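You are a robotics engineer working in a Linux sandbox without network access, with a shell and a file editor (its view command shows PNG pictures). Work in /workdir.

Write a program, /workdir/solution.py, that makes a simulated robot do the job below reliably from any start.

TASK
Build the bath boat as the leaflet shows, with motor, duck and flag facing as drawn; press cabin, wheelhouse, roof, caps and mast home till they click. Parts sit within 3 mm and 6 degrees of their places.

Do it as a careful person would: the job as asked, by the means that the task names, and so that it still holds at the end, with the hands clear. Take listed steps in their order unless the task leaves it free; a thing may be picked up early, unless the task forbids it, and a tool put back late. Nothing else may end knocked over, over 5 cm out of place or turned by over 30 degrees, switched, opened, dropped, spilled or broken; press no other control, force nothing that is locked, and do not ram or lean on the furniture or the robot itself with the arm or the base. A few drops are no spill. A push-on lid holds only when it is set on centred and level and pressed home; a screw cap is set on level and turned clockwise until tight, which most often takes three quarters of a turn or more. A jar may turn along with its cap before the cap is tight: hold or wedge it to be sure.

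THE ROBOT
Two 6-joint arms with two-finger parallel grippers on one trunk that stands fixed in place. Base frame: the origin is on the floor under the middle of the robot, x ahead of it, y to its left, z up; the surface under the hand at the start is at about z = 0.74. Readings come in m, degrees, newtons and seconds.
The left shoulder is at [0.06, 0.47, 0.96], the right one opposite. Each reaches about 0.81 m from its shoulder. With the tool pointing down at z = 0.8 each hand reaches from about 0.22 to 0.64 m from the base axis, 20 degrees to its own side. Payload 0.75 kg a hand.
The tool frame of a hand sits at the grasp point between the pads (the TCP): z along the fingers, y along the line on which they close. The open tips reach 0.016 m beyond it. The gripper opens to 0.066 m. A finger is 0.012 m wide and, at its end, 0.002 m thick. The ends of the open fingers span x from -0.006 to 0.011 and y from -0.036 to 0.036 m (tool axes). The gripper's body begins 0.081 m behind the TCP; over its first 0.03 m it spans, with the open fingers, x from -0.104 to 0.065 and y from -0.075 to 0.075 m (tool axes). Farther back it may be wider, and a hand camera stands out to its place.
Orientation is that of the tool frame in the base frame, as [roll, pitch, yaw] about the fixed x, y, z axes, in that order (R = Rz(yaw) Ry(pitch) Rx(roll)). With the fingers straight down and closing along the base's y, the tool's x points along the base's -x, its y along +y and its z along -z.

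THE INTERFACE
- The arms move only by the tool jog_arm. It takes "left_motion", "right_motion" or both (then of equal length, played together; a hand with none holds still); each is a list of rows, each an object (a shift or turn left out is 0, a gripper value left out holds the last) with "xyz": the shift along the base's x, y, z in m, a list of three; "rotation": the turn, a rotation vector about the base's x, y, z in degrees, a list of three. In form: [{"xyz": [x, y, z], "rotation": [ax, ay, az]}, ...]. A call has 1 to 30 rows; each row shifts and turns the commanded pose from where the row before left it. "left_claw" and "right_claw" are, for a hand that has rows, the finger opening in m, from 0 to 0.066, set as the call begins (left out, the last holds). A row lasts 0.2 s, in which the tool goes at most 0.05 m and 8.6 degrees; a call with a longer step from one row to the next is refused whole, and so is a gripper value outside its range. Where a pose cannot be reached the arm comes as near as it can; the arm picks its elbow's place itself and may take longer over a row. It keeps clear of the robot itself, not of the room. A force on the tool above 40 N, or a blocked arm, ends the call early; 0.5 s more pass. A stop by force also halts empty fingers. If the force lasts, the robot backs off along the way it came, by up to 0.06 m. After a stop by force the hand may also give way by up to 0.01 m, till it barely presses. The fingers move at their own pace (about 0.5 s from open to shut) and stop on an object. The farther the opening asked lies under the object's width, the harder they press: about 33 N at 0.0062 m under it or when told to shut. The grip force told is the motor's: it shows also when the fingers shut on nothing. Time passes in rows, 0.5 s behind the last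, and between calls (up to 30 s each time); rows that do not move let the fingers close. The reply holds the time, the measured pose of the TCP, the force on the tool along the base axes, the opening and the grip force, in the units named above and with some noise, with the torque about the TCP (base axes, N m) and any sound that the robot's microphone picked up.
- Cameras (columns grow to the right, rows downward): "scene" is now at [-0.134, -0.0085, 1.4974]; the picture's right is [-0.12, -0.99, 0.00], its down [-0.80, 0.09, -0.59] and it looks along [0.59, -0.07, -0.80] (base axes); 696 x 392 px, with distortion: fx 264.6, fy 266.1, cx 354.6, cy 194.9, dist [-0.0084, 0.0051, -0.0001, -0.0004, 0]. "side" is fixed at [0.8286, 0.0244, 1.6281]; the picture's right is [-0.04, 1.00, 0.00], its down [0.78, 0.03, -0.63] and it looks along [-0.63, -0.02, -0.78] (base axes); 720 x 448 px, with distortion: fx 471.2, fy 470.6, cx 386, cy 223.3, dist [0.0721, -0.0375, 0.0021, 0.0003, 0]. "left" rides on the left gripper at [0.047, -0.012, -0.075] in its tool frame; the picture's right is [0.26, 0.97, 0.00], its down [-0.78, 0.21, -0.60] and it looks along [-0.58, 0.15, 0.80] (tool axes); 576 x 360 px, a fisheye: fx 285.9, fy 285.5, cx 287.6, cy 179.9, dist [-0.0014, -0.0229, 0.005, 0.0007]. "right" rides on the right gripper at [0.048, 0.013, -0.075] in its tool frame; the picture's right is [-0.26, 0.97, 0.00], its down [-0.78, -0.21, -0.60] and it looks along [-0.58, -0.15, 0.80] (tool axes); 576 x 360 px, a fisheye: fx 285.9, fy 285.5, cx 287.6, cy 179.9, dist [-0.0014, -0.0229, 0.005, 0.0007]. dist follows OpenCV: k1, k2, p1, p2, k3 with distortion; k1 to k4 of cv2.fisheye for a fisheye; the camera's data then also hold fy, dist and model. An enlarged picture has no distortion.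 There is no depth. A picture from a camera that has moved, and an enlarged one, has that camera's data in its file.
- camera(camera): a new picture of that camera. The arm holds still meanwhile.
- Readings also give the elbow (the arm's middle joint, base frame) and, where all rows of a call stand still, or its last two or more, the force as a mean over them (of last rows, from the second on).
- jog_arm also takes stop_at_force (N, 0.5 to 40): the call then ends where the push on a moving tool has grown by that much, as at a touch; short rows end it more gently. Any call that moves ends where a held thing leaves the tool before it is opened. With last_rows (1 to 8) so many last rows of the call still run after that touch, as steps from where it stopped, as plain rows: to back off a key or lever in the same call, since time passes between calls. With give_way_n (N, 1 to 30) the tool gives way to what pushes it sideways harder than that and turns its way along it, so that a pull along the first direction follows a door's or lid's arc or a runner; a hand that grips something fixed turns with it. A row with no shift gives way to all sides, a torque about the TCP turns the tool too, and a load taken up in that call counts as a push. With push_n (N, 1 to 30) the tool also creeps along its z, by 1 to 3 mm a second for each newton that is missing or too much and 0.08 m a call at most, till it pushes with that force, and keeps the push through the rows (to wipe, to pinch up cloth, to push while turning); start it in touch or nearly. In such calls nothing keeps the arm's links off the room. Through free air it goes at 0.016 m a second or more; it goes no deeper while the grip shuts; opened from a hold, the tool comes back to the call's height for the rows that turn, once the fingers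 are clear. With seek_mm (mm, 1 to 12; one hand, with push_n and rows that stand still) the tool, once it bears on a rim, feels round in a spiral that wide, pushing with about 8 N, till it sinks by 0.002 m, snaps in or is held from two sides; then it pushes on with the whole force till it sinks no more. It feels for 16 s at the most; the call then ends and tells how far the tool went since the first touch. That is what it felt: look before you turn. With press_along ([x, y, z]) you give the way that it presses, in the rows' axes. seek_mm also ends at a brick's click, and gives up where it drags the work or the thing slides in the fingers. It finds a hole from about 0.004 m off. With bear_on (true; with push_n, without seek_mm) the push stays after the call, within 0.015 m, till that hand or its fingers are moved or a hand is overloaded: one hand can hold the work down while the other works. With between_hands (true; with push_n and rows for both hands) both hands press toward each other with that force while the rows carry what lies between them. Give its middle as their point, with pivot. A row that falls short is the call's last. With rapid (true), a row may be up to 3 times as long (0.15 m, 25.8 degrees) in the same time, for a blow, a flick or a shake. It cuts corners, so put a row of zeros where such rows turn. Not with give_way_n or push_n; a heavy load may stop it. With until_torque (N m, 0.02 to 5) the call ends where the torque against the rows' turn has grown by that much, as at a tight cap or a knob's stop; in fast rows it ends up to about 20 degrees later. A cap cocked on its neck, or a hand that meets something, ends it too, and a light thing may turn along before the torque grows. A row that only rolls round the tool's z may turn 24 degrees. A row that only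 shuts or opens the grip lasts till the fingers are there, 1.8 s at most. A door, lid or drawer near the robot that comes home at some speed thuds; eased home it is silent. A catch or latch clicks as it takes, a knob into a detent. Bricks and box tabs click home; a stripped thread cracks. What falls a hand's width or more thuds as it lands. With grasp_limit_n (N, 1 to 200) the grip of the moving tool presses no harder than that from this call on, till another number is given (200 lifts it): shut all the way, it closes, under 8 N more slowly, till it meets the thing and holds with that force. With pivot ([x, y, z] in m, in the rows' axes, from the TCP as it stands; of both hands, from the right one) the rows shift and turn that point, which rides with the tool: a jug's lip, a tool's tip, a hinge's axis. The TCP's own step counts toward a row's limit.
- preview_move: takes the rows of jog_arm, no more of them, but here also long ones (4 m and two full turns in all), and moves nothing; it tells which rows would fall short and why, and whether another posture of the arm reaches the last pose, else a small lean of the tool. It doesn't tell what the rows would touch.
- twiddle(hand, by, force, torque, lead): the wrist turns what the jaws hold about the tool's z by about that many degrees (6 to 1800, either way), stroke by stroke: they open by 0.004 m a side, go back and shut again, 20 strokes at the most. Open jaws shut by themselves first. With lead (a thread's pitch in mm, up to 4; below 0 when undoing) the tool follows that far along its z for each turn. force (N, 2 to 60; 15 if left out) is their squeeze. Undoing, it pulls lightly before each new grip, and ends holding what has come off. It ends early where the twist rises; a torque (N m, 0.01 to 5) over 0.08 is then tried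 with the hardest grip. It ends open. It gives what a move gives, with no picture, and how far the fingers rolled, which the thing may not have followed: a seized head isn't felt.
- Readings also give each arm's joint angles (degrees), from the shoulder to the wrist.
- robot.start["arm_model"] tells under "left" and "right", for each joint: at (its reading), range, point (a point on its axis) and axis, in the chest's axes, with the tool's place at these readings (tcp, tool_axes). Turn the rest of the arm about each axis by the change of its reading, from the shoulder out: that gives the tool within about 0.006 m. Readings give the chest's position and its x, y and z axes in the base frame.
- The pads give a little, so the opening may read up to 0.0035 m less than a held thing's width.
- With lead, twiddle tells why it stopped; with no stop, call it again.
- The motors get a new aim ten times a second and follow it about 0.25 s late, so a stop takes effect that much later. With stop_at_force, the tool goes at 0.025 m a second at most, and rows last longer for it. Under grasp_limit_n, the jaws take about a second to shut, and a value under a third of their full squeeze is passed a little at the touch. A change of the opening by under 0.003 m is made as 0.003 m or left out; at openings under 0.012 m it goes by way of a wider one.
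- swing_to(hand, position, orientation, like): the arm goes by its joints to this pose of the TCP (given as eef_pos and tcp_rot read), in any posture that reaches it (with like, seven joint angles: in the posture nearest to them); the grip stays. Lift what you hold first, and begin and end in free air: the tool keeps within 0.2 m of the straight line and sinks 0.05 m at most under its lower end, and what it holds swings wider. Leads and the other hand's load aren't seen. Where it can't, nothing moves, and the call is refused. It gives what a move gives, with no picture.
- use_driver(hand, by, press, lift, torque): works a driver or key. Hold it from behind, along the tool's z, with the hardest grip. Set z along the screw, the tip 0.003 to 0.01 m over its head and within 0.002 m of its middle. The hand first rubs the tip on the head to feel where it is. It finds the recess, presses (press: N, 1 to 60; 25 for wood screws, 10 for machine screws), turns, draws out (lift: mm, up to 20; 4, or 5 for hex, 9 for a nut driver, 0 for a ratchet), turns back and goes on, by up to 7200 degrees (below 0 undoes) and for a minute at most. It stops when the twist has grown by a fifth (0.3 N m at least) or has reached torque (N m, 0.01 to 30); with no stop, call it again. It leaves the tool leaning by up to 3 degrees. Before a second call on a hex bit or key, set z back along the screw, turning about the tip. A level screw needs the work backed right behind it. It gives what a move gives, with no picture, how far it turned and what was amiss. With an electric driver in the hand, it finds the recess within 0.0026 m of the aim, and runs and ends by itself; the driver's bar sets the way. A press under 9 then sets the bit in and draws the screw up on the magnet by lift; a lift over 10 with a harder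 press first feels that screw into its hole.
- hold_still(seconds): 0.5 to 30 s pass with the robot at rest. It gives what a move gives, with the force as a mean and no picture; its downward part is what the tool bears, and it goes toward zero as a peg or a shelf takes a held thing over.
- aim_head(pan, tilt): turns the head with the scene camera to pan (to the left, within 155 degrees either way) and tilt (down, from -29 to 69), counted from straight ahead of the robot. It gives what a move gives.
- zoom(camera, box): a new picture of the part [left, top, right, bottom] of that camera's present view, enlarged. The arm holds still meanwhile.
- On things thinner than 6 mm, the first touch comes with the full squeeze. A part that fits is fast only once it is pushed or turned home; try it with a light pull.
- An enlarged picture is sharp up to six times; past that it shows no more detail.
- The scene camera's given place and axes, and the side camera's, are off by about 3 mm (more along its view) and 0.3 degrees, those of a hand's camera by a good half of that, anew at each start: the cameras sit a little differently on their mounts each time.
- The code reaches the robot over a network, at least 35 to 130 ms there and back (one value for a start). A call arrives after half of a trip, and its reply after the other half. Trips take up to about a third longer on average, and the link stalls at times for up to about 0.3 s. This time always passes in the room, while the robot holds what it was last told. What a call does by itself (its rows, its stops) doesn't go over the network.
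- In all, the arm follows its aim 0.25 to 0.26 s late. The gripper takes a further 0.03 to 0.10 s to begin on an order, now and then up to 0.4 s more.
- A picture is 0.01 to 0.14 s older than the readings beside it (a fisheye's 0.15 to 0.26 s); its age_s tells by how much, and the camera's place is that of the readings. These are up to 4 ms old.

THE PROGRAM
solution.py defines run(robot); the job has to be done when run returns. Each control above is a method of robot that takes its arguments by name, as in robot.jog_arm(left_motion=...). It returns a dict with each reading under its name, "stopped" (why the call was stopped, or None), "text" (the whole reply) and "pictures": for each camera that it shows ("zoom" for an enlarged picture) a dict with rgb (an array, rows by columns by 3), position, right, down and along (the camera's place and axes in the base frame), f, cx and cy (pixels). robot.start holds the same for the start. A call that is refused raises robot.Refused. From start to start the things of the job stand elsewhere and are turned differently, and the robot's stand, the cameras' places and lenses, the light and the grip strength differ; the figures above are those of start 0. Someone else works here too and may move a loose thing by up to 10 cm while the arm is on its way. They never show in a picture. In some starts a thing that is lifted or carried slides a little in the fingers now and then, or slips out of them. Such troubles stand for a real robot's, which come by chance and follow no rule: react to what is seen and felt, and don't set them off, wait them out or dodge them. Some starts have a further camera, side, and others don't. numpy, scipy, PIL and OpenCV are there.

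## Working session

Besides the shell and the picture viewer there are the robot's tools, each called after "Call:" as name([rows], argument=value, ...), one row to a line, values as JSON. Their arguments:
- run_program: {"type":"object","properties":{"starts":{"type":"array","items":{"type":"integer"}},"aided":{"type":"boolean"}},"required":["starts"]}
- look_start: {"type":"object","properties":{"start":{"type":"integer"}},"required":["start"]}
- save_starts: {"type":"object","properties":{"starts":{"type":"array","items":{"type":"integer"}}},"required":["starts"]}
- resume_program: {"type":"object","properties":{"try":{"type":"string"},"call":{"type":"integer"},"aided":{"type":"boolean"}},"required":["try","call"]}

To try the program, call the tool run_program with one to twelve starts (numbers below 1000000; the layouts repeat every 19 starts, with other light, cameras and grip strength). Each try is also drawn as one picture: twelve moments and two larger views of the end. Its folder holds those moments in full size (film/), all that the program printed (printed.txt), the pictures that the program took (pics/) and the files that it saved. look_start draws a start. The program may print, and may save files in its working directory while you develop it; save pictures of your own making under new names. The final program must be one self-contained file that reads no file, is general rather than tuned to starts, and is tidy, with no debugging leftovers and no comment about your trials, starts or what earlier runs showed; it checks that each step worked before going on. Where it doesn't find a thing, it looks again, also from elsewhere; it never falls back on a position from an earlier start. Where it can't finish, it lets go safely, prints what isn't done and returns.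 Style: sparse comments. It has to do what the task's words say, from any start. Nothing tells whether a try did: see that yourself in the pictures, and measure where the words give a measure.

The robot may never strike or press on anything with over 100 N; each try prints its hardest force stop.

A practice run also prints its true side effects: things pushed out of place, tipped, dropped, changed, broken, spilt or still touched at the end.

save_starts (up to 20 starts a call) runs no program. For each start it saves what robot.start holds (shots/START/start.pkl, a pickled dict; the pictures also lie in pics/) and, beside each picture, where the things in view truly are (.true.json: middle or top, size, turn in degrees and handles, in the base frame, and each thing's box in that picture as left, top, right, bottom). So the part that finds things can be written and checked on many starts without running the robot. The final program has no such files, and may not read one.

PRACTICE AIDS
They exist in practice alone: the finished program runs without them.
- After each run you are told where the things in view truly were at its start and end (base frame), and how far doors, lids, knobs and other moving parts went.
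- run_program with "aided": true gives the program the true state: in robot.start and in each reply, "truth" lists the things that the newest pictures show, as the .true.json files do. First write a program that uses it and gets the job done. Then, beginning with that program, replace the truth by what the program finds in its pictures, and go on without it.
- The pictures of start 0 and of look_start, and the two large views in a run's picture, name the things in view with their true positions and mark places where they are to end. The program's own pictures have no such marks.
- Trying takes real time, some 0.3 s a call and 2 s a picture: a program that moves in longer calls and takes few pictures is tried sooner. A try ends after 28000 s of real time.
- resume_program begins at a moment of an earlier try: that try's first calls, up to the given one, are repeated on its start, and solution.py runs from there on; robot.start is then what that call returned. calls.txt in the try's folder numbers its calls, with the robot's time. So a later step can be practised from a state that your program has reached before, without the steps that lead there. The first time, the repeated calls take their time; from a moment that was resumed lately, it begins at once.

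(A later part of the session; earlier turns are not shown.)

```bash
cd /workdir; cat src/l_belief.py src/k_kin.py src/f_find.py; cat hooks.py exp/all.py mk.sh sm.py ck.py lg.sh
```

```text
# ---------------------------------------------------------------- what is believed to be where

def lever(p):
    """Takes a motion (shift of the origin, turn) to the same motion told at the point p."""
    M = np.eye(6)
    M[:3, 3:] = -skew(p)
    return M


class Belief:
    """A Kalman filter over the errors of all frames: the arms' joints, the cameras and the things."""

    def __init__(self):
        self.frames, self.P = [], np.zeros((0, 0))

    def add(self, frame, doubt):
        self.frames.append(frame)
        self.P = block_diag(self.P, doubt)
        return slice(len(self.P) - 6, len(self.P))

    def shift(self, x):
        for frame in self.frames:
            frame.correct(x[frame.slot])

    def observe(self, H, residual, spread):
        gain = self.P @ H.T @ np.linalg.inv(H @ self.P @ H.T + np.diag(np.square(spread)))
        self.shift(gain @ residual)
        self.narrow(gain @ H @ self.P)

    def absorb(self, H, doubt, fit, final=True):
        gain = self.P @ H.T @ np.linalg.inv(doubt)
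        self.shift(gain @ fit.change)
        if final:
            self.narrow(gain @ (doubt - np.linalg.inv(fit.information + np.linalg.inv(doubt))) @ gain.T)

    def narrow(self, gained):
        self.P -= (gained + gained.T) / 2


class Frame:
    """A pose within its parent, whose error is a shift of its pivot and a turn about that, in the parent's axes."""

    def __init__(self, belief, local, doubt, parent=None, pivot=(0, 0, 0)):
        self.belief, self.local, self.parent, self.pivot = belief, local, parent, np.array(pivot, float)
        self.slot = belief.add(self, doubt)

    @property
    def T(self):
        return self.parent.T @ self.local if self.parent else self.local

    def own_jacobian(self):
        R = self.parent.T[:3, :3] if self.parent else np.eye(3)
        return lever(-apply(self.T, self.pivot)) @ block_diag(R, R)

    def jacobian(self):
        J = self.parent.jacobian() if self.parent else np.zeros((6, len(self.belief.P)))
        J[:, self.slot] = self.own_jacobian()
        return J

    def correct(self, error):
        p = apply(self.local, self.pivot)
        self.local = pose(p + error[:3], rot(error[3:])) @ pose(-p) @ self.local

    def relative_to(self, other):
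        return lever(apply(self.T, self.pivot)) @ (self.jacobian() - (other.jacobian() if other else 0))

    def loosen(self, doubt):
        self.belief.P[self.slot, self.slot] += doubt

    def reset(self, T, doubt, parent=None):
        self.parent, self.local = parent, inv(parent.T) @ T if parent else T
        P = self.belief.P
        P[self.slot], P[:, self.slot] = 0, 0
        self.loosen(doubt)

    def hand_over(self, parent):
        T, J = self.T, self.jacobian() - (parent.jacobian() if parent else 0)
        self.parent, self.local = parent, inv(parent.T) @ T if parent else T
        A = np.eye(len(self.belief.P))
        A[self.slot] = np.linalg.solve(self.own_jacobian(), J)
        self.belief.P = A @ self.belief.P @ A.T


class Tool(Frame):
    """A hand's true pose: the joint readings plus an offset each, on a base that stands a little off."""

    def __init__(self, belief, kin):
        self.kin, self.q, self.offsets = kin, np.zeros(6), np.zeros(6)
        base = Frame(belief, np.eye(4), doubts(2, 2, 0.5, 1), pivot=kin.shoulder)
        super().__init__(belief, np.eye(4), np.diag(np.square(np.array([1, 1.2, 1.5, 2.5, 2.5, 2.5]) * DEG)), base)

    def read(self, q):
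        self.loosen(np.eye(6) * (0.035 * DEG) ** 2 * norm(q - self.q) / (30 * DEG))
        self.q = q
        self.local = self.kin.forward(q + self.offsets)

    def own_jacobian(self):
        _, axes, points = self.kin.chain(self.q + self.offsets)
        axes, points = axes @ self.parent.T[:3, :3].T, apply(self.parent.T, points)
        return np.vstack([np.cross(points, axes).T, axes.T])

    def correct(self, error):
        self.offsets = self.offsets + error
        self.local = self.kin.forward(self.q + self.offsets)

    def at(self, q):
        return self.parent.T @ self.kin.forward(q + self.offsets)

    def joints_for(self, T):
        return self.kin.solve(inv(self.parent.T) @ T) - self.offsets


class Thing(Frame):
    """known: it is where it is believed to be. placed: it has been seen at all. sure: no twin pose is likelier."""

    def __init__(self, belief, kind):
        super().__init__(belief, np.eye(4), np.eye(6), pivot=kind.shape.middle)
        self.kind, self.shape, self.name = kind, kind.shape, kind.name
        self.known = self.placed = self.sure = self.rested = self.built = self.snapped = False
        self.hunch, self.wrong = None, []

    def loosen(self, doubt):
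        axis = self.local[:3, 2] * (self.kind.folds == 24)
        keep = block_diag(np.eye(3), np.eye(3) - np.outer(axis, axis))
        super().loosen(keep @ doubt @ keep)

    @property
    def body(self):
        return self.shape, self.T

    @property
    def middle(self):
        return middle(self.shape, self.T)


# ---------------------------------------------------------------- the arms' geometry

class Kinematics:
    """Closed-form model of one arm: waist, shoulder, elbow and a three-axis wrist."""

    def __init__(self, model, chest):
        used = [0, 1, 3, 4, 5, 6]
        points = np.array(model["point"])[used]
        self.shoulder = points[1] + np.round(chest, 3)
        side = float(np.sign(model["axis"][0][2]))
        self.signs = np.array([side, 1, 1, side, 1, side])
        limits = np.radians(np.array(model["range"])[used]) * self.signs[:, None]
        self.low, self.high = limits.min(1), limits.max(1)
        upper = points[2] - points[1]
        self.upper = norm(upper)
        out = rz(side * model["at"][0] * DEG) @ EX
        self.crook = math.atan2(upper @ out, upper[2]) - model["at"][1] * DEG
        self.fore = norm(points[4] - points[2])
        self.hand = norm(np.array(model["tcp"]) - points[4])

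    def chain(self, q):
        R0 = rz(q[0])
        R2 = R0 @ ry(q[1] + q[2])
        R3 = R2 @ rz(q[3])
        R = R3 @ ry(q[4]) @ rz(q[5])
        elbow = self.shoulder + self.upper * (R0 @ ry(q[1] + self.crook))[:, 2]
        wrist = elbow + self.fore * R2[:, 2]
        axes = np.array([EZ, R0[:, 1], R0[:, 1], R2[:, 2], R3[:, 1], R[:, 2]])
        points = np.array([self.shoulder, self.shoulder, elbow, wrist, wrist, wrist])
        return pose(wrist + self.hand * R[:, 2], R), axes, points

    def forward(self, q):
        return self.chain(q)[0]

    def jacobian(self, q):
        T, axes, points = self.chain(q)
        return np.vstack([np.cross(axes, T[:3, 3] - points).T, axes.T])

    def solve(self, T):
        """Joint angles for any number of tool poses; out of reach, the elbow is straight."""
        x, y, z = np.moveaxis(T[..., :3, 3] - self.hand * T[..., :3, 2] - self.shoulder, -1, 0)
        c = np.clip((x * x + y * y + z * z - self.upper ** 2 - self.fore ** 2) / (2 * self.upper * self.fore), -1, 1)
        waist, bend = np.arctan2(y, x), np.arccos(c)
        lean = np.arctan2(np.hypot(x, y), z) - np.arctan2(self.fore * np.sin(bend), self.upper + self.fore * c)
        cw, sw, cp, sp = np.cos(waist), np.sin(waist), np.cos(lean + bend), np.sin(lean + bend)
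        forearm = np.stack([cw * cp, sw * cp, -sp, -sw, cw, 0 * c, cw * sp, sw * sp, cp], -1)
        W = forearm.reshape(*c.shape, 3, 3) @ T[..., :3, :3]
        return np.stack([waist, lean - self.crook, bend + self.crook, np.arctan2(W[..., 1, 2], W[..., 0, 2]),
                         np.arccos(W[..., 2, 2].clip(-1, 1)), np.arctan2(W[..., 2, 1], -W[..., 2, 0])], -1)

    def nearest(self, T, near):
        return near + wrap(self.solve(T) - near)


# ---------------------------------------------------------------- finding things

TABLE = 0.74
BOARD_TOP = TABLE + 0.008
FLAT = [kind.shape for kind in (*BOARDS, TRAY)]


def doubts(shift, rise, tilt, turn):
    return np.diag(np.square([shift * MM, shift * MM, rise * MM, tilt * DEG, tilt * DEG, turn * DEG]))


def region(x0, x1, y0, y1):
    return lambda P: (P[..., 0] > x0) & (P[..., 0] < x1) & (P[..., 1] > y0) & (P[..., 1] < y1)


def ground(P, bodies, grown=0.0):
    """The height of the table, or of a board on it, under these points."""
    z = np.full(P.shape[:-1], TABLE)
    for shape, T in bodies:
        if shape in FLAT:
            z[np.all(np.abs(apply(inv(T), P)[..., :2]) < shape.high[:2] + grown, -1)] = BOARD_TOP
    return z


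def grounded(view, shape, T, others):
    """The pose slid along its line of sight until it touches what is under it."""
    sight = middle(shape, T) - view.T[:3, 3]
    for _ in range(2):
        P = apply(T, shape.convex)
        T = shifted(T, sight * (ground(P, others, -0.003) - P[:, 2]).max() / min(sight[2], -0.2 * norm(sight)))
    return T


def likely_places(view, kind, others, allowed, count):
    """Spots on the table where there is much of the kind's paint and edges that nothing known explains."""
    pixel = view.project(view.on_plane(view.size / 2, TABLE))[1] / view.f
    size = np.cbrt(np.prod(kind.shape.high - kind.shape.low) * max(1.0, kind.shape.radius / 0.05))
    small = view.reduced(np.clip(size / pixel / 14, 1, 8))
    grid = np.dstack(np.meshgrid(*(np.arange(n) for n in small.size)))
    places = small.on_plane(grid, TABLE + 0.015)
    covered, lined = np.zeros((2, *grid.shape[:2]), np.uint8)
    for shape, T in others:
        uv = small.project(apply(T, shape.points))[0].clip(-5000, 5000).round().astype(np.int32)
        cv2.polylines(lined, list(uv[shape.quads]), True, 1, 6)
        for quad in uv[shape.quads] if shape not in FLAT[:2] else ():
            cv2.fillConvexPoly(covered, quad, 1)
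    free = allowed(places) & (cv2.dilate(covered, np.ones((3, 3))) == 0)
    width = size / pixel * small.f / view.f
    paint = np.maximum(colour_odds()[kind.paint][small.bins()], 0) * free
    interest = cv2.GaussianBlur(paint, (0, 0), width * 0.35)
    if kind.shape.radius < 0.1:
        interest *= cv2.GaussianBlur(np.abs(small.grain()) ** 4 * (free & (lined == 0)), (0, 0), width * 0.35)
    peaks = np.flatnonzero((interest == cv2.dilate(interest, np.ones((int(width * 0.7) | 1,) * 2))) & (interest > 0.01))
    return places.reshape(-1, 3)[peaks[np.argsort(-interest.ravel()[peaks])[:count]]]


def lying_poses(kind, place, others):
    shape = kind.shape
    round_it = level(circle(0.025, n=16), 0)
    slope = ground(place + round_it, others) @ np.cross(round_it, EZ)
    leans = [rot(unit(slope) * a * DEG) for a in (0, 15, 30)[:3 if norm(slope) > 1e-6 and shape.radius < 0.03 else 1]]
    for down in kind.rests:
        upright = abs(down[2]) > 0.99
        yaws = np.arange(0, 359 / (kind.folds if upright else 1), 6 if shape.radius > 0.1 else 15)
        for yaw, lean in itertools.product(yaws if kind.grips else range(-12, 13, 3), leans if upright else leans[:1]):
            R = lean @ rz(yaw * DEG) @ align(down, -EZ)
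            height = -((shape.convex - shape.middle) @ R[2]).min()
            yield pose([*place[:2], TABLE + 0.004 + height] - R @ shape.middle, R)


def best_twin(view, kind, fit, doubt, others, margin=0.0):
    """The fit, or that of a pose that looks nearly the same if the picture clearly prefers it."""
    rivals = [Fit(view, [(kind.shape, fit.T @ turn)], doubt, others, 6) for turn in kind.twins]
    return max([fit, *rivals], key=lambda f: f.edges + 0.6 * f.paint + margin * (f is fit))


def fit_near(view, kind, place, others):
    """The best fit of a kind, lying in any way, round a place."""
    shape = kind.shape
    radius = shape.radius * view.f / view.project(place)[1]
    hiding = [(s, T) for s, T in others if s is STAND or s in FINGERS.values()
              or (s not in FLAT and norm(middle(s, T) - place) < s.radius + 1.5 * shape.radius + 0.02)]
    if shape in FLAT:
        hiding.append((TABLE_TOP, np.eye(4)))
    small = view.reduced(radius / (45 if shape.radius > 0.1 else 32 if shape.radius > 0.04 else 20))
    guesses = sorted((best_shift(small, [(shape, T)], hiding, 19) for T in lying_poses(kind, place, others)), key=lambda g: -g[0])
    doubt = doubts(20, 6, 0.6, 15) if shape.radius > 0.1 else doubts(20, 2, 15, 15)

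    def fitted(T, reach, count):
        return Fit(view, [(shape, grounded(view, shape, T, others))], doubt, hiding, reach, count=count)

    fit = max((fitted(bodies[0][1], 3 * view.f / small.f + 3, 200) for _, bodies in guesses[:6]), key=lambda f: f.score)
    return best_twin(view, kind, fitted(fit.T, 8, 300), doubt, hiding) if fit.edges > 0.25 else fit


def apart(shape, T, others):
    centre, thinnest = middle(shape, T), (shape.high - shape.low).min()
    return all(norm(middle(s, S) - centre) > 0.012
               and np.linalg.norm(apply(S, surface(s, 6)) - centre, axis=1).min() > min(0.35 * thinnest, 0.008)
               for s, S in others if s.radius < 0.14 and s not in FINGERS.values())


def find(view, kind, others, allowed, count=10, wrong=()):
    """The best fit of a kind among the allowed places, or None where nothing looks like it."""
    best = None
    for place in likely_places(view, kind, others, allowed, count):
        fit = fit_near(view, kind, place, others)
        fresh = all(norm(middle(kind.shape, fit.T) - spot) > 0.012 for spot in wrong)
        if fresh and apart(kind.shape, fit.T, others) and (best is None or fit.score > best.score):
            best = fit
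            if best.edges > 0.5 and best.score > 0.7:
                break
    return best


# ---- dev hooks
import pickle, time, traceback, os
from PIL import Image
np.set_printoptions(precision=2, suppress=True, linewidth=220)
LOG = open("log.txt", "w")
STATE = dict(n=0, calls=0, fits=[], reply=None)
def log(*a): print(f"[{STATE['calls']}]", *a, file=LOG, flush=True)
class Proxy:
    def __init__(s, robot): s._r = robot; s.start = robot.start; s.Refused = robot.Refused
    def __getattr__(s, name):
        f = getattr(s._r, name)
        def call(**k):
            STATE['calls'] += 1
            r = f(**k); STATE['reply'] = r
            if name == 'jog_arm':
                known = ('time_s', 'left_', 'right_', 'chest', 'head pan', 'left joints', 'right joints')
                extra = [l for l in r['text'].split('\n') if not l.startswith(known)]
                if extra or r['stopped']: log('   TEXT', r['stopped'], extra)
            return r
        return call
def wrap_method(cls, name, after=None, before=None):
    old = getattr(cls, name)
    def new(self, *a, **k):
        if before: before(self, *a, **k)
        r = old(self, *a, **k)
        if after: after(self, r, *a, **k)
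        return r
    setattr(cls, name, new)
def mmdeg(d): return np.round(d[:3] / MM, 1).tolist(), np.round(d[3:] / DEG, 1).tolist()
def after_follow(s, r, path, pace=0.04, touching=False):
    e = gap(s.kin.forward(path[-1]), s.kin.forward(s.tool.q))
    log(f"  {s.name[0]} go p{np.round(s.tool.T[:3, 3], 4).tolist()} off", *mmdeg(e), 'F', np.round(s.force).astype(int).tolist(), f'w{s.width * 1000:.1f}',
        'T' * touching, 'q', np.round(s.tool.q / DEG).astype(int).tolist() if pace > .02 else ''.join('-0+'[int(round(t)) + 1] for t in s.taken))
wrap_method(Arm, 'follow', after_follow)
SENDS = []
def before_send(s, orders, **k): STATE['pre'] = (s.order, s.tool.q, s.sag, time.process_time())
def after_send(s, r, orders, **k): SENDS.append(dict(arm=s.name, call=STATE['calls'], pre=STATE['pre'], orders=np.array(orders), q=s.tool.q, force=s.force, t=STATE['reply']['time_s'], held=s.held and s.held.name, opts=k, want=STATE.pop('want', None)))
wrap_method(Arm, 'send', after_send, before_send)
wrap_method(Arm, 'follow', None, lambda s, path, pace=0.04, touching=False: STATE.update(want=(path[-1], touching, pace)))
wrap_method(Arm, 'grip', lambda s, r, w: log(f"  {s.name[0]} grip {w * 1000:.1f} -> {s.width * 1000:.1f} F", np.round(s.force).astype(int).tolist(), STATE['reply'][s.name + '_finger_force']))
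def after_track(s, fit, view, camera, group, hiding):
    if fit is None: return
    name = getattr(group[0], 'name', 'fingers')
    STATE['fits'].append((name, fit, view.project(fit.outline.P)[0] if False else fit.outline.locate(fit.drawing.view)[1] * view.f / fit.drawing.view.f, group))
    log(f"    fit {name:12} {'ok ' if fit.taken else 'BAD'} e{fit.edges:.2f} p{fit.paint:.1f} n{fit.length} m{fit.change @ fit.prior @ fit.change:.0f}", *mmdeg(fit.change))
wrap_method(Bench, 'track', after_track)
def before_look(s, arm, *focus):
    STATE['fits'] = []; STATE['n'] += 1; log(f"  LOOK {STATE['n']} {arm.name[0]}", [t.name for t in focus])
    STATE['t0'] = time.process_time()
TRUE = {'hull': 'toy boat hull', 'motor': 'clockwork motor', 'ballast': 'ballast weight', 'paddle wheel': 'paddle wheel', 'cabin': 'boat cabin', 'deck': 'upper deck', 'duck': 'duck captain', 'wheelhouse': 'wheelhouse', 'roof': 'wheelhouse roof', 'funnel': 'boat funnel', 'cap': 'funnel cap', 'life ring': 'toy life ring', 'mast': 'flag mast'}
def after_look(s, seen, arm, *focus):
    view = s.view; view.T = arm.camera.T
    im = np.ascontiguousarray(view.rgb).copy()
    im = cv2.resize(im, None, fx=1.5, fy=1.5, interpolation=cv2.INTER_CUBIC)
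    taken = {id(g[0]): f.taken for _, f, _, g in STATE['fits']}
    items = [t for t in s.things if t.known and t is not s.arms[arm is s.arms[0]].held] + arm.fingers
    for t in items:
        if visible_share(view, [t.body], []) == 0: continue
        o = Drawing(view, [t.body] + in_line(view, t.body, [u.body for u in items if u is not t]), 1, 200).outline(120)
        col = {True: (0, 255, 0), False: (255, 0, 0), None: (0, 255, 255)}[taken.get(id(t))]
        for p in (view.project(o.P)[0] + .5) * 1.5 - .5:
            cv2.circle(im, (int(p[0] * 16), int(p[1] * 16)), 10, col, -1, cv2.LINE_AA, 4)
    cv2.putText(im, f"{STATE['n']} {arm.name} call {STATE['calls']}", (3, 16), 0, 0.6, (255, 255, 0), 2)
    Image.fromarray(im).save(f"look{STATE['n']:03d}.jpg", quality=88)
    pickle.dump(dict(T=view.T, f=view.f, centre=view.centre, arm=arm.name, width=arm.width, tool=arm.tool.T, q=arm.tool.q, call=STATE['calls'],
                     jpg=cv2.imencode('.png', view.rgb)[1], truth=STATE['reply'].get('truth'), held=arm.held and s.things.index(arm.held),
                     things=[(t.name, t.T, t.known, t.built) for t in s.things]), open(f"look{STATE['n']:03d}.pkl", 'wb'))
    tr = STATE['reply'].get('truth') or []
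    for t in set(focus) & set(seen):
        c = [u for u in tr if u['name'] == TRUE[t.name]]
        H = t.relative_to(arm.tool); sd = np.sqrt(np.diag(H @ s.belief.P @ H.T))
        u = min(c, key=lambda u: norm(u['centre'] - t.middle)) if c else None
        log(f"    = {t.name} at", np.round(t.middle, 4).tolist(), f"yaw {heading(t.T) / DEG:.1f} tilt {angle(t.T[:3, 2], EZ) / DEG:.1f} sd", *mmdeg(sd),
            *(['true', u['centre'], u['yaw'], u['tilt']] if u else []))
    if s.caution: log('    offsets', arm.tool.offsets / DEG, 'cam', *mmdeg(gap(arm.mount, arm.camera.local)), f"cpu {time.process_time() - STATE['t0']:.1f}")
wrap_method(Bench, 'look', after_look, before_look)
wrap_method(Bench, 'search', lambda s, r, view, t, *a: log('  search', t.name, t.known, np.round(t.middle, 3).tolist(), f"tilt {angle(t.T[:3, 2], EZ) / DEG:.0f}"))
wrap_method(Bench, 'find_again', lambda s, r, view, arm, t: log('    find_again', t.name, r))
def after_overview(s, view): Image.fromarray(view.rgb).save(f"over{STATE['calls']:04d}.jpg", quality=85)
wrap_method(Bench, 'overview', after_overview)
_trouble = Trouble.__init__
def trouble_init(s, *a): log('TROUBLE', *a); _trouble(s, *a)
Trouble.__init__ = trouble_init
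def after_plan(s, m, part, seat):
    log(f"PLAN {part.name} {m.arm.name} final {m.final} cost {m.cost:.1f} lean {angle((part.T @ m.grasp)[:3, 2], -EZ) / DEG:.0f}->{angle((m.goal @ m.grasp)[:3, 2], -EZ) / DEG:.0f} w{m.width * 1000:.0f} goal", np.round(m.goal[:3, 3], 3).tolist(), 'hold' * bool(s.hold), f't {STATE["reply"]["time_s"] if "time_s" in STATE["reply"] else 0}')
if 'Builder' in globals():
    wrap_method(Builder, 'next_move', after_plan)
    wrap_method(Builder, 'pick', None, lambda s, p, m: log('PICK', p.name))
    wrap_method(Builder, 'put', lambda s, r, p, *a: log('PUT done, snapped', p.snapped), lambda s, p, m, seat: log('PUT', p.name))
    wrap_method(Builder, 'sits', lambda s, r, p, seat: log('SITS', p.name, r, *mmdeg(s.misfit(p, seat))))
    wrap_method(Builder, 'install', lambda s, r, seat: STATE.setdefault('done', []).append(seat.kind.name))
    wrap_method(Placing, '__init__', lambda s, r, *a: STATE.update(placing=s))
    wrap_method(Builder, 'release', None, lambda s, pl: (log(f'  RELEASE at {pl.height * 1000:.1f}'), STATE.update(placing=None)))
    def hh(s): return f"h {STATE['placing'].height * 1000:.1f}" if STATE.get('placing') and s.held else ''
    def lateral(s): return mmdeg(np.r_[STATE['placing'].offset, s.miss(*STATE['placing'].aim(0), s.tool.q)[0][3:]])
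    def after_steer(s, r, goal, point=np.zeros(3), *a, **k):
        if r: log('      miss', *mmdeg(s.miss(goal, point, s.tool.q)[0]), hh(s))
    wrap_method(Arm, 'steer', after_steer)
    wrap_method(Arm, 'press', lambda s, r, f: log(f'  press {f}', np.round(s.force, 1).tolist(), hh(s), lateral(s), f'w{s.width * 1000:.1f}', 'CLICK' * s.clicked))
    wrap_method(Arm, 'shake', lambda s, r, p, f: log(f'  shake {f}', np.round(s.force).tolist(), hh(s), lateral(s), 'CLICK' * s.clicked))
    wrap_method(Builder, 'engage', lambda s, r, pl, e: log('  ENGAGED aside', pl.aside / MM), lambda s, pl, e: log(f'  ENGAGE entry {e * 1000:.1f}'))
    # checkpoints
    import io
    def singletons():
        d = {}
        for n, v in globals().items():
            if isinstance(v, (Kind, Shape, type)) : d[n] = v
            if isinstance(v, Kind): d[n + '.shape'] = v.shape
        for i, v in enumerate(BOARDS): d[f'B{i}'] = v; d[f'B{i}.shape'] = v.shape
        return d
    def save_state(s, name):
        ids = {id(v): n for n, v in singletons().items()}; ids[id(s.robot)] = 'robot'
        class P(pickle.Pickler):
            def persistent_id(self, o): return ids.get(id(o))
        view, s.view = getattr(s, 'view', None), None
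        with open(name, 'wb') as f: P(f).dump((s, STATE['calls'], STATE['n'], STATE.get('step')))
        s.view = view
    def load_state(name, robot):
        d = singletons(); d['robot'] = robot
        class U(pickle.Unpickler):
            def persistent_load(self, n): return d[n]
        s, STATE['calls'], STATE['n'], STATE['step'] = U(open(name, 'rb')).load()
        return s
    def before_install(s, seat):
        STATE['step'] = STEPS.index(seat); log(f"STEP {STATE['step']} {seat.kind.name} call {STATE['calls']}")
        try: save_state(s, f"ck{STATE['step']:02d}.pkl")
        except Exception as e: log('no checkpoint', repr(e))
    wrap_method(Builder, 'install', None, before_install)
    def after_held(s, r, arm, *more): log('    in hand', *mmdeg(gap(inv(s.hold.grasp), arm.held.local)))
    wrap_method(Builder, 'see_held', after_held)
for extra in globals().get('MORE_HOOKS', []): extra()
_run = run
def run(robot):
    t0 = time.time()
    try: _run(Proxy(robot))
    except Exception: log(traceback.format_exc()); print(traceback.format_exc()[-700:])
    pickle.dump(SENDS, open('sends.pkl', 'wb'))
    print(f"done {len(STATE.get('done', []))} calls {STATE['calls']} looks {STATE['n']} real {time.time() - t0:.0f}s cpu {time.process_time():.0f}s")
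def build(self):
    self.survey(); self.tour(); self.caution = 0; self.berth()
    for seat in STEPS:
        try: self.install(seat)
        except Trouble as t:
            print("FAILED", t)
            if self.hold or seat.kind in (CABIN, DECK): raise
Builder.build=build
#!/bin/bash
# dev build: pieces, an optional override, hooks
cd /workdir; cat src/*.py $1 hooks.py > solution.py; python -c "import ast;ast.parse(open('solution.py').read())"
import sys,re
for run in sys.argv[1:]:
    print('==',run); steps=[['start',0,[]]]; last=0
    for l in open(f'runs/{run}/log.txt'):
        m=re.match(r'\[(\d+)\] +(.*)',l)
        if not m: steps[-1][2].append(l.strip()[:80]); continue
        n,t=int(m[1]),m[2]; last=n; ev=steps[-1][2]
        if t.startswith('STEP'): steps.append([' '.join(t.split()[1:-2]),n,[]])
        elif t.startswith('TROUBLE'):
            x='!'+re.sub(r'the |is not in place.*','',t[8:])[:34]
            if not(ev and ev[-1].endswith(x)): ev.append(f'{n}{x}')
        elif t.startswith('PLAN'):
            q=re.search(r'(left|right) final (\w+) cost (\S+) lean (\S+)',t); ev.append(f"{'F' if q[2]=='True' else 'S'}{q[1][0]}{q[3]}({q[4]})")
        elif t.startswith('shake'): ev.append('~')
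        elif t.startswith('ENGAGED') and re.search('[1-9]',t): ev.append('peck')
        elif t.startswith('press') and 'CLICK' in t and not t.startswith('press 3 '): ev.append('snap@'+t.split()[1])
        elif t.startswith('TEXT') and 'snap' not in t: ev.append(f'{n}[{t[5:60]}]')
        elif t.startswith('SITS') and 'False' in t: ev.append('nosit'+t[t.index('['):].replace(' ',''))
    for (a,n,ev),m in zip(steps,[s[1] for s in steps[1:]]+[last]): print(f'{a} @{n}+{m-n}:',' '.join(ev).replace('~ ','~')[:420])
import pickle, sys, os, glob, numpy as np
G = {'__name__': 'sol'}
src = ''.join(open(f).read() for f in sorted(glob.glob('/workdir/src/*.py')))
exec(compile(src, 'sol', 'exec'), G); globals().update({k: v for k, v in G.items() if not k.startswith('__')})
np.set_printoptions(precision=2, suppress=True, linewidth=200)
def load(run, step):
    d = {'robot': None}
    for n, v in G.items():
        d[n] = v
        if isinstance(v, Kind): d[n + '.shape'] = v.shape
    for i, v in enumerate(BOARDS): d[f'B{i}'] = v; d[f'B{i}.shape'] = v.shape
    class U(pickle.Unpickler):
        def persistent_load(self, n): return d[n]
    return U(open(f'/workdir/runs/{run}/ck{step:02d}.pkl', 'rb')).load()[0]
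#!/bin/bash
# lg.sh run from to : log lines between two calls
awk -v a=$2 -v b=$3 '{n=substr($1,2)+0; if(n>=a&&n<=b)print}' /workdir/runs/$1/log.txt | sed -e 's/, / /g' -e 's/-0\.0\b/0/g' -e 's/\b0\.0\b/0/g' -e 's/  */ /g'
```

```bash
cd /workdir; cat src/a_math.py src/e_fit.py src/d_view.py; ls runs | tail -20; ls runs/017_start7 | head -50
```

```text
import copy
import functools
import itertools
import math

import cv2
import numpy as np
from scipy.linalg import block_diag
from scipy.ndimage import gaussian_filter
from scipy.spatial import ConvexHull, Delaunay, cKDTree
from scipy.spatial.transform import Rotation

MM = 0.001
DEG = math.pi / 180
EX, EY, EZ = np.eye(3)


def unit(v):
    v = np.asarray(v, float)
    return v / np.maximum(np.linalg.norm(v, axis=-1, keepdims=True), 1e-12)


def rot(v):
    return cv2.Rodrigues(np.asarray(v, float).reshape(3, 1).copy())[0]


def rotvec(R):
    return Rotation.from_matrix(R).as_rotvec()


def rx(a):
    c, s = math.cos(a), math.sin(a)
    return np.array([[1, 0, 0], [0, c, -s], [0, s, c]])


def ry(a):
    c, s = math.cos(a), math.sin(a)
    return np.array([[c, 0, s], [0, 1, 0], [-s, 0, c]])


def rz(a):
    c, s = math.cos(a), math.sin(a)
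    return np.array([[c, -s, 0], [s, c, 0], [0, 0, 1]])


def pose(p=(0, 0, 0), R=None):
    T = np.eye(4)
    T[:3, 3] = p
    if R is not None:
        T[:3, :3] = R
    return T


def inv(T):
    return pose(-T[:3, :3].T @ T[:3, 3], T[:3, :3].T)


def apply(T, P):
    return P @ T[:3, :3].T + T[:3, 3]


def shifted(T, d):
    return pose(T[:3, 3] + d, T[:3, :3])


def gap(A, B):
    """Shift and turn that take pose A to pose B."""
    return np.r_[B[:3, 3] - A[:3, 3], rotvec(B[:3, :3] @ A[:3, :3].T)]


def moved(T, d):
    return pose(T[:3, 3] + d[:3], rot(d[3:]) @ T[:3, :3])


def norm(v):
    return float(np.linalg.norm(v))


def angle(a, b):
    return math.acos(float(np.clip(unit(a) @ unit(b), -1, 1)))


def wrap(a):
    return (a + math.pi) % (2 * math.pi) - math.pi


def heading(T):
    return math.atan2(T[1, 0], T[0, 0])


def align(a, b):
    """Smallest rotation that takes direction a to direction b."""
    axis = np.cross(unit(a), unit(b))
    if norm(axis) < 1e-9:
        axis = np.cross(a, EX if abs(unit(a)[0]) < 0.9 else EY)
    return rot(unit(axis) * angle(a, b))


def skew(v):
    return np.array([[0, -v[2], v[1]], [v[2], 0, -v[0]], [-v[1], v[0], 0]])


def edge_candidates(view, uv, across, reach, colours=None, keep=4):
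    """The likeliest edges along each point's normal: their offsets in pixels and their weights."""
    steps = np.arange(-reach - 3, reach + 4, dtype=float)
    line = uv[:, None] + across[:, None] * steps[:, None]
    side = across[:, None, ::-1] * [1.3, -1.3]
    a, b = view.sample(view.smooth, line + side), view.sample(view.smooth, line - side)
    profile = (a + b + view.sample(view.smooth, line)) / 3
    rise = np.linalg.norm(profile[:, 2:] - profile[:, :-2], axis=2) / 2
    drift = np.linalg.norm((a - b)[:, 1:-1], axis=2) / 2.6
    before, here, after = rise[:, 1:-3], rise[:, 2:-2], rise[:, 3:-1]
    floor = 2.2 * view.noise() + 0.5
    weight = here ** 2 / (here ** 2 + floor ** 2) * (here / (here + 6)) ** 0.5
    weight *= (here ** 2 / (here ** 2 + drift[:, 2:-2] ** 2 + 1e-6)) ** 4
    weight *= (here >= before) & (here > after) & view.holds(line[:, 3:-3], 1)
    if colours is not None:
        weight *= colour_agreement(view, line, colours)
    offset = steps[3:-3] + 0.5 * (before - after) / np.minimum(before - 2 * here + after, -1e-6)
    best = np.argsort(-weight, 1)[:, :keep]
    weight = np.take_along_axis(weight, best, 1)
    return np.where(weight > 0, np.take_along_axis(offset, best, 1), 0), weight


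def sensitivity(view, P, uv, z, across, pivot):
    """Pixels along each normal per shift and turn of the bodies about the pivot."""
    n = np.c_[across, -(across * (uv - view.centre)).sum(1) / view.f] * (view.f / z)[:, None]
    n = n @ view.T[:3, :3].T
    return np.c_[n, np.cross(P - pivot, n)]


def best_shift(view, bodies, others, reach):
    """The shift in the picture, within reach pixels, at which edges and paints suit these bodies best.

    Returns its score and the bodies turned about the camera to lie there."""
    drawing = Drawing(view, bodies + others, len(bodies), 70)
    outline = drawing.outline(90)
    if len(outline.P) < 15:
        return -9.0, bodies
    _, uv, _, across = outline.locate(view)
    spots, paints = drawing.inside(70)
    steps = np.arange(-reach, reach + 1)

    def around(image, uv):
        x, y = (np.clip(np.round(uv[:, k, None]).astype(int) + steps, 0, view.size[k] - 1) for k in (0, 1))
        return image.take(y[:, :, None] * view.size[0] + x[:, None, :])

    doubled = (across[:, 0] - 1j * across[:, 1]) ** 2
    score = np.einsum("nyx,n->yx", around(view.grain(), uv), doubled.astype(np.complex64)).real / len(uv)
    score += PAINT_WEIGHT * colour_odds().take(around(view.bins(), spots) + paints[:, None, None] * BINS ** 3).mean(0)
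    y, x = np.unravel_index(score.argmax(), score.shape)
    M = about(view.T[:3, 3] / MM, align(view.ray(uv.mean(0)), view.ray(uv.mean(0) + steps[[x, y]])))
    return float(score.max()), [(s, M @ T) for s, T in bodies]


class Fit:
    """Moves a group of bodies, as one, until their outline lies on the picture's edges.

    doubt is how far off they may be: a covariance of three shifts and three turns about the first one's middle."""

    def __init__(self, view, bodies, doubt, others=(), reach=8, guess=None, count=300):
        self.start, self.others = bodies, list(others)
        self.pivot = middle(*bodies[0])
        self.prior = np.linalg.inv(doubt)
        self.change, self.information = np.zeros(6), np.zeros((6, 6))
        self.edges, self.paint, self.length = 0.0, -4.0, 0
        if guess is not None:
            shape, T = bodies[0]
            self.change = np.r_[middle(shape, guess) - self.pivot, gap(T, guess)[3:]]
        rounds = [(view.reduced(k), 5, count // 2) for k in (8, 4, 4, 2) if reach > 3.5 * k]
        rounds += [(view, r, count) for r in (6, 3)[reach < 5:]]
        if all(self.step(*r) for r in rounds):
            spots, paints = self.drawing.inside(1500)
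            self.paint = float(colour_odds()[paints, view.bins()[spots[:, 1], spots[:, 0]]].mean())

    @property
    def score(self):
        return self.edges + PAINT_WEIGHT * self.paint

    @property
    def bodies(self):
        M = pose(self.pivot + self.change[:3], rot(self.change[3:])) @ pose(-self.pivot)
        return [(s, M @ T) for s, T in self.start]

    @property
    def T(self):
        return self.bodies[0][1]

    def step(self, view, reach, count):
        self.drawing = Drawing(view, self.bodies + self.others, len(self.start), 130 if reach > 4 else 260)
        self.outline = o = self.drawing.outline(count)
        self.length = len(o.P)
        if self.length < 12:
            self.edges = 0.0
            return False
        P, uv, z, across = o.locate(view)
        offset, weight = edge_candidates(view, uv, across, reach, o.colours)
        J = sensitivity(view, P, uv, z, across, self.pivot + self.change[:3])
        trust = np.where(o.alone.all(1), 1.0, 0.5) * min(1.0, 60 / len(P))
        x = np.zeros(6)
        for blur in np.geomspace(reach * 0.55, max(0.6, reach * 0.13), 9):
            near = weight * np.exp(-0.5 * ((offset - (J @ x)[:, None]) / blur) ** 2)
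            total = near.sum(1) + 1e-9
            target = (near * offset).sum(1) / total
            w = trust * total / (total + 0.12) / blur ** 2
            self.information = J.T @ (J * w[:, None])
            x = np.linalg.solve(self.information + self.prior, J.T @ (w * target) - self.prior @ self.change)
        self.change = np.r_[self.change[:3] + x[:3], rotvec(rot(x[3:]) @ rot(self.change[3:]))]
        self.J, self.weights, self.residual = J, w, target - J @ x
        matched = (weight * np.exp(-0.5 * ((offset - (J @ x)[:, None]) / 0.9) ** 2)).max(1)
        plain = np.where(o.colours[:, 0] == o.colours[:, 1], 0.5, 1.0) * trust
        self.edges = float(matched @ plain / plain.sum())
        return True

# ---------------------------------------------------------------- seeing

def spread(counts):
    """For runs of these lengths: which run each item is in, and its place in that run."""
    run = np.repeat(np.arange(len(counts)), counts)
    return run, np.arange(len(run)) - np.repeat(np.cumsum(counts) - counts, counts)


class View:
    """An undistorted picture, and the pose of its camera (x right, y down, z ahead)."""

    def __init__(self, picture, T=None, gain=None):
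        self.rgb = np.asarray(picture["rgb"])
        self.f = float(picture["f"])
        self.centre = np.array([picture["cx"], picture["cy"]], float) - 0.5
        self.size = np.array(self.rgb.shape[1::-1])
        self.T = camera_pose(picture) if T is None else T
        self.gain = gain or exposure_gain(self.rgb)
        self.smooth = cv2.GaussianBlur(self.rgb.astype(np.float32), (0, 0), 0.8) * self.gain
        self.cache = {}

    def reduced(self, k):
        k = 2 ** (round(2 * math.log2(max(1, k))) / 2)
        if k > 1 and k not in self.cache:
            cx, cy = (self.centre + 0.5) / k
            rgb = cv2.resize(self.rgb, None, fx=1 / k, fy=1 / k, interpolation=cv2.INTER_AREA)
            self.cache[k] = View(dict(rgb=rgb, f=self.f / k, cx=cx, cy=cy), self.T, self.gain)
        view = self.cache.get(k, self)
        view.T = self.T
        return view

    def bins(self):
        if "bins" not in self.cache:
            self.cache["bins"] = colour_bin(self.smooth)
        return self.cache["bins"]

    def project(self, P):
        P = (P - self.T[:3, 3]) @ self.T[:3, :3]
        return P[..., :2] / np.maximum(P[..., 2:], 1e-3) * self.f + self.centre, P[..., 2]

    def ray(self, uv):
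        d = (np.asarray(uv, float) - self.centre) / self.f
        return np.concatenate([d, np.ones_like(d[..., :1])], -1) @ self.T[:3, :3].T

    def on_plane(self, uv, z):
        d = self.ray(uv)
        return self.T[:3, 3] + d * ((z - self.T[2, 3]) / np.minimum(d[..., 2:], -1e-3))

    def holds(self, uv, border=0):
        return np.all((uv >= border) & (uv <= self.size - 1 - border), axis=-1)

    def sample(self, image, uv):
        return cv2.remap(image, uv.astype(np.float32), None, cv2.INTER_LINEAR,
                         borderMode=cv2.BORDER_REPLICATE)

    def grain(self):
        """Edge direction at each pixel as a doubled angle, fading out where the edge is faint."""
        if "grain" not in self.cache:
            gx, gy = (cv2.Sobel(self.smooth, cv2.CV_32F, *d, scale=1 / 8) for d in ((1, 0), (0, 1)))
            terms = np.dstack([(gx * gx - gy * gy).sum(2), 2 * (gx * gy).sum(2), (gx * gx + gy * gy).sum(2)])
            terms = cv2.GaussianBlur(terms, (0, 0), 0.7)
            self.cache["grain"] = (terms[..., 0] + 1j * terms[..., 1]) / (terms[..., 2] + 6 * self.noise() ** 2 + 36)
        return self.cache["grain"]

    def noise(self):
        if "noise" not in self.cache:
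            rows = self.smooth[::max(1, self.size[1] // 40)]
            step = np.linalg.norm(rows[:, 2:] - rows[:, :-2], axis=2) / 2
            self.cache["noise"] = max(0.3, float(np.percentile(step, 40)))
        return self.cache["noise"]


def camera_pose(picture):
    axes = np.array([picture["right"], picture["down"], picture["along"]]).T
    return pose(picture["position"], Rotation.from_matrix(axes).as_matrix())


def stitched(tiles):
    """One picture from enlargements of the same camera's view."""
    f = np.mean([t["f"] for t in tiles])
    spans = [(np.array([[0, 0], t["rgb"].shape[1::-1]]) - [t["cx"], t["cy"]]) * f / t["f"] for t in tiles]
    corner = np.floor(np.min(spans, (0, 1)))
    rgb = np.zeros((*np.ceil(np.max(spans, (0, 1)) - corner).astype(int)[::-1], 3), np.uint8)
    for tile, span in zip(tiles, spans):
        (x0, y0), (x1, y1) = np.round(span - corner).astype(int)
        k = tile["f"] / f
        start = (corner + [x0, y0] + 0.5) * k + [tile["cx"], tile["cy"]] - 0.5
        rgb[y0:y1, x0:x1] = cv2.warpAffine(tile["rgb"], np.c_[np.eye(2) * k, start], (x1 - x0, y1 - y0), None,
                                           cv2.INTER_CUBIC | cv2.WARP_INVERSE_MAP, cv2.BORDER_REPLICATE)
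    return dict(tiles[0], rgb=rgb, f=f, cx=-corner[0], cy=-corner[1])


class Drawing:
    """What a view would show of these (shape, pose) bodies, round the first `own` of them."""

    def __init__(self, view, bodies, own=1, limit=300):
        self.view, self.bodies, self.own = view, bodies, own
        self.seen = [view.project(apply(T, s.points)) for s, T in bodies]
        self.front = [s.normals @ apply(inv(T), view.T[:3, 3]) > s.offsets + 1e-7 for s, T in bodies]
        uv = np.vstack([uv for uv, _ in self.seen[:own]])
        self.corner = np.clip(np.floor(uv.min(0)) - 6, 0, view.size - 2)
        extent = np.clip(np.ceil(uv.max(0)) + 6, self.corner + 2, view.size) - self.corner
        self.scale = min(2.0, limit / math.sqrt(extent.prod()))
        self.w, self.h = (extent * self.scale).astype(int) + 1
        parts = []
        for k, ((s, _), (uv, z), front) in enumerate(zip(bodies, self.seen, self.front)):
            faces = np.flatnonzero(front & (z[s.quads].min(1) > 0.004))
            parts.append(((uv[s.quads[faces]] - self.corner) * self.scale, 1 / z[s.quads[faces]],
                          np.full(len(faces), k), s.patches[faces] + 1000 * k, s.colours[faces]))
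        uv, near, body, patch, colour = (np.concatenate(p) for p in zip(*parts))
        self.face, self.near = self.rasterise(uv, near)
        self.body, self.patch, self.colour = (np.r_[a, -1] for a in (body, patch, colour))

    def rasterise(self, uv, near):
        x, y = uv[..., 0], uv[..., 1]
        ax, ay, an = (v[:, 2] - v[:, 0] for v in (x, y, near))
        bx, by, bn = (v[:, 3] - v[:, 1] for v in (x, y, near))
        det = ax * by - ay * bx
        top = np.clip(np.ceil(y.min(1)), 0, self.h).astype(int)
        rows = np.clip(np.floor(y.max(1)) + 1, 0, self.h).astype(int) - top
        f, row = spread(np.where((np.abs(det) > 1e-6) & (x.max(1) >= 0) & (x.min(1) < self.w), rows, 0))
        row = row + top[f]
        x0, y0, x1, y1 = x[f], y[f], np.roll(x, -1, 1)[f], np.roll(y, -1, 1)[f]
        t = (row[:, None] - y0) / np.where(y1 == y0, 1e-12, y1 - y0)
        cut, crosses = x0 + t * (x1 - x0), (t >= 0) & (t <= 1)
        left = np.clip(np.ceil(np.where(crosses, cut, 1e9).min(1)), 0, self.w).astype(int)
        right = np.clip(np.floor(np.where(crosses, cut, -1e9).max(1)) + 1, 0, self.w).astype(int)
        per_x, per_y = (an * by - ay * bn)[f] / det[f], (ax * bn - an * bx)[f] / det[f]
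        start = near[f, 0] + per_x * (left - x0[:, 0]) + per_y * (row - y0[:, 0])
        span, i = spread(np.maximum(right - left, 0))
        keys = (((start[span] + per_x[span] * i) * 1e6).astype(np.int64) << 16) + (f + 1)[span]
        depth = np.zeros(self.h * self.w, np.int64)
        np.maximum.at(depth, (row * self.w + left)[span] + i, keys)
        depth = depth.reshape(self.h, self.w)
        return (depth & 0xFFFF) - 1, (depth >> 16) / 1e6

    def at(self, uv):
        x, y = np.moveaxis(np.round((uv - self.corner) * self.scale).astype(int), -1, 0)
        x, y = np.clip(x, 0, self.w - 1), np.clip(y, 0, self.h - 1)
        return self.face[y, x], 1 / np.maximum(self.near[y, x], 1e-3)

    def inside(self, count):
        """Evenly spread pixels of the own bodies, and their paints."""
        body = self.body[self.face]
        y, x = np.nonzero((body >= 0) & (body < self.own))
        pick = (np.arange(min(count, len(x))) * (0.618034 if len(x) > count else 1 / max(1, len(x))) % 1 * len(x)).astype(int)
        uv = np.c_[x[pick], y[pick]] / self.scale + self.corner
        return np.minimum(np.round(uv).astype(int), self.view.size - 1), self.colour[self.face[y[pick], x[pick]]]

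    def outline(self, count=400):
        """Evenly spaced points on the visible creases and contours."""
        found = []
        for k in range(self.own):
            (s, T), (uv, z), front = self.bodies[k], self.seen[k], self.front[k]
            a, b, f, g = s.edges.T
            e = np.flatnonzero(((s.creased & (front[f] | front[g])) | (front[f] != front[g]))
                               & (np.minimum(z[a], z[b]) > 0.01))
            found.append((apply(T, s.points[a[e]]), apply(T, s.points[b[e]]), uv[b[e]] - uv[a[e]],
                          np.full(len(e), k), e, s.patches[s.edges[e, 2:]] + 1000 * k))
        A, B, run, body, edge, beside = (np.concatenate(p) for p in zip(*found))
        lengths = np.linalg.norm(run, axis=1)
        ends = np.cumsum(lengths)
        marks = np.arange(0.3, lengths.sum(), max(1.0, lengths.sum() / (5 * count)))
        e = np.searchsorted(ends, marks)
        t = 1 - (ends[e] - marks) / lengths[e]
        P = A[e] + t[:, None] * (B[e] - A[e])
        uv, z = self.view.project(P)
        across = run[e][:, ::-1] * [1, -1] / lengths[e, None]
        pixel = max(1.0, 1 / self.scale)
        face, depth = self.at(uv[:, None] + across[:, None] * (pixel * np.array([-1.1, 1.1, -3.5, 3.5]))[:, None])
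        slack = 0.0002 + 3 * pixel * z / self.view.f
        patch, behind = self.patch[face[:, :2]], (depth[:, :2] - z[:, None]) / slack[:, None]
        mine = (patch[:, :, None] == beside[e, None]).any(2) & (np.abs(behind) < 1 + 0.004 / slack[:, None])
        ok = self.view.holds(uv, 3) & (patch[:, 0] != patch[:, 1]) & (mine | (behind > -1.5)).all(1)
        ok &= (mine | ((np.abs(behind) < 1) & (self.body[face[:, :2]] == body[e, None]))).any(1)
        ok &= ((self.colour[face] != HAND) | (self.body[face] < self.own)).all(1)
        keep = np.flatnonzero(ok)
        keep = keep[np.linspace(0, len(keep) - 1, min(count, len(keep))).astype(int)]
        e = e[keep]
        return Outline(P[keep], unit(B[e] - A[e]), self.colour[face[keep, 2:]], body[e], edge[e], t[keep],
                       patch[keep] == self.patch[face[keep, 2:]])


class Outline:
    def __init__(self, P, along, colours, body, edge, t, alone):
        self.P, self.along, self.colours, self.body = P, along, colours, body
        self.edge, self.t, self.alone = edge, t, alone

    def locate(self, view, T=np.eye(4)):
        P = apply(T, self.P)
        uv, z = view.project(P)
        run = unit(view.project(P + 1e-4 * self.along @ T[:3, :3].T)[0] - uv)
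        return P, uv, z, run[:, ::-1] * [1, -1]

008_start18
009_start0
009_start10
010_start0
010_start10
011_start0
012_start0
012_start1
013_start0
014_start0
015_start0
016_start0
016_start10
016_start3
016_start7
017_start0
017_start12
017_start3
017_start7
018_start0
calls.txt
ck00.pkl
ck01.pkl
ck02.pkl
ck03.pkl
ck04.pkl
ck05.pkl
ck06.pkl
ck07.pkl
ck08.pkl
ck09.pkl
ck10.pkl
ck11.pkl
ck12.pkl
ck13.pkl
film
film.png
log.txt
look001.jpg
look001.pkl
look002.jpg
look002.pkl
look003.jpg
look003.pkl
look004.jpg
look004.pkl
look005.jpg
look005.pkl
look006.jpg
look006.pkl
look007.jpg
look007.pkl
look008.jpg
look008.pkl
look009.jpg
look009.pkl
look010.jpg
look010.pkl
look011.jpg
look011.pkl
look012.jpg
look012.pkl
look013.jpg
look013.pkl
look014.jpg
look014.pkl
look015.jpg
look015.pkl
look016.jpg
look016.pkl
```

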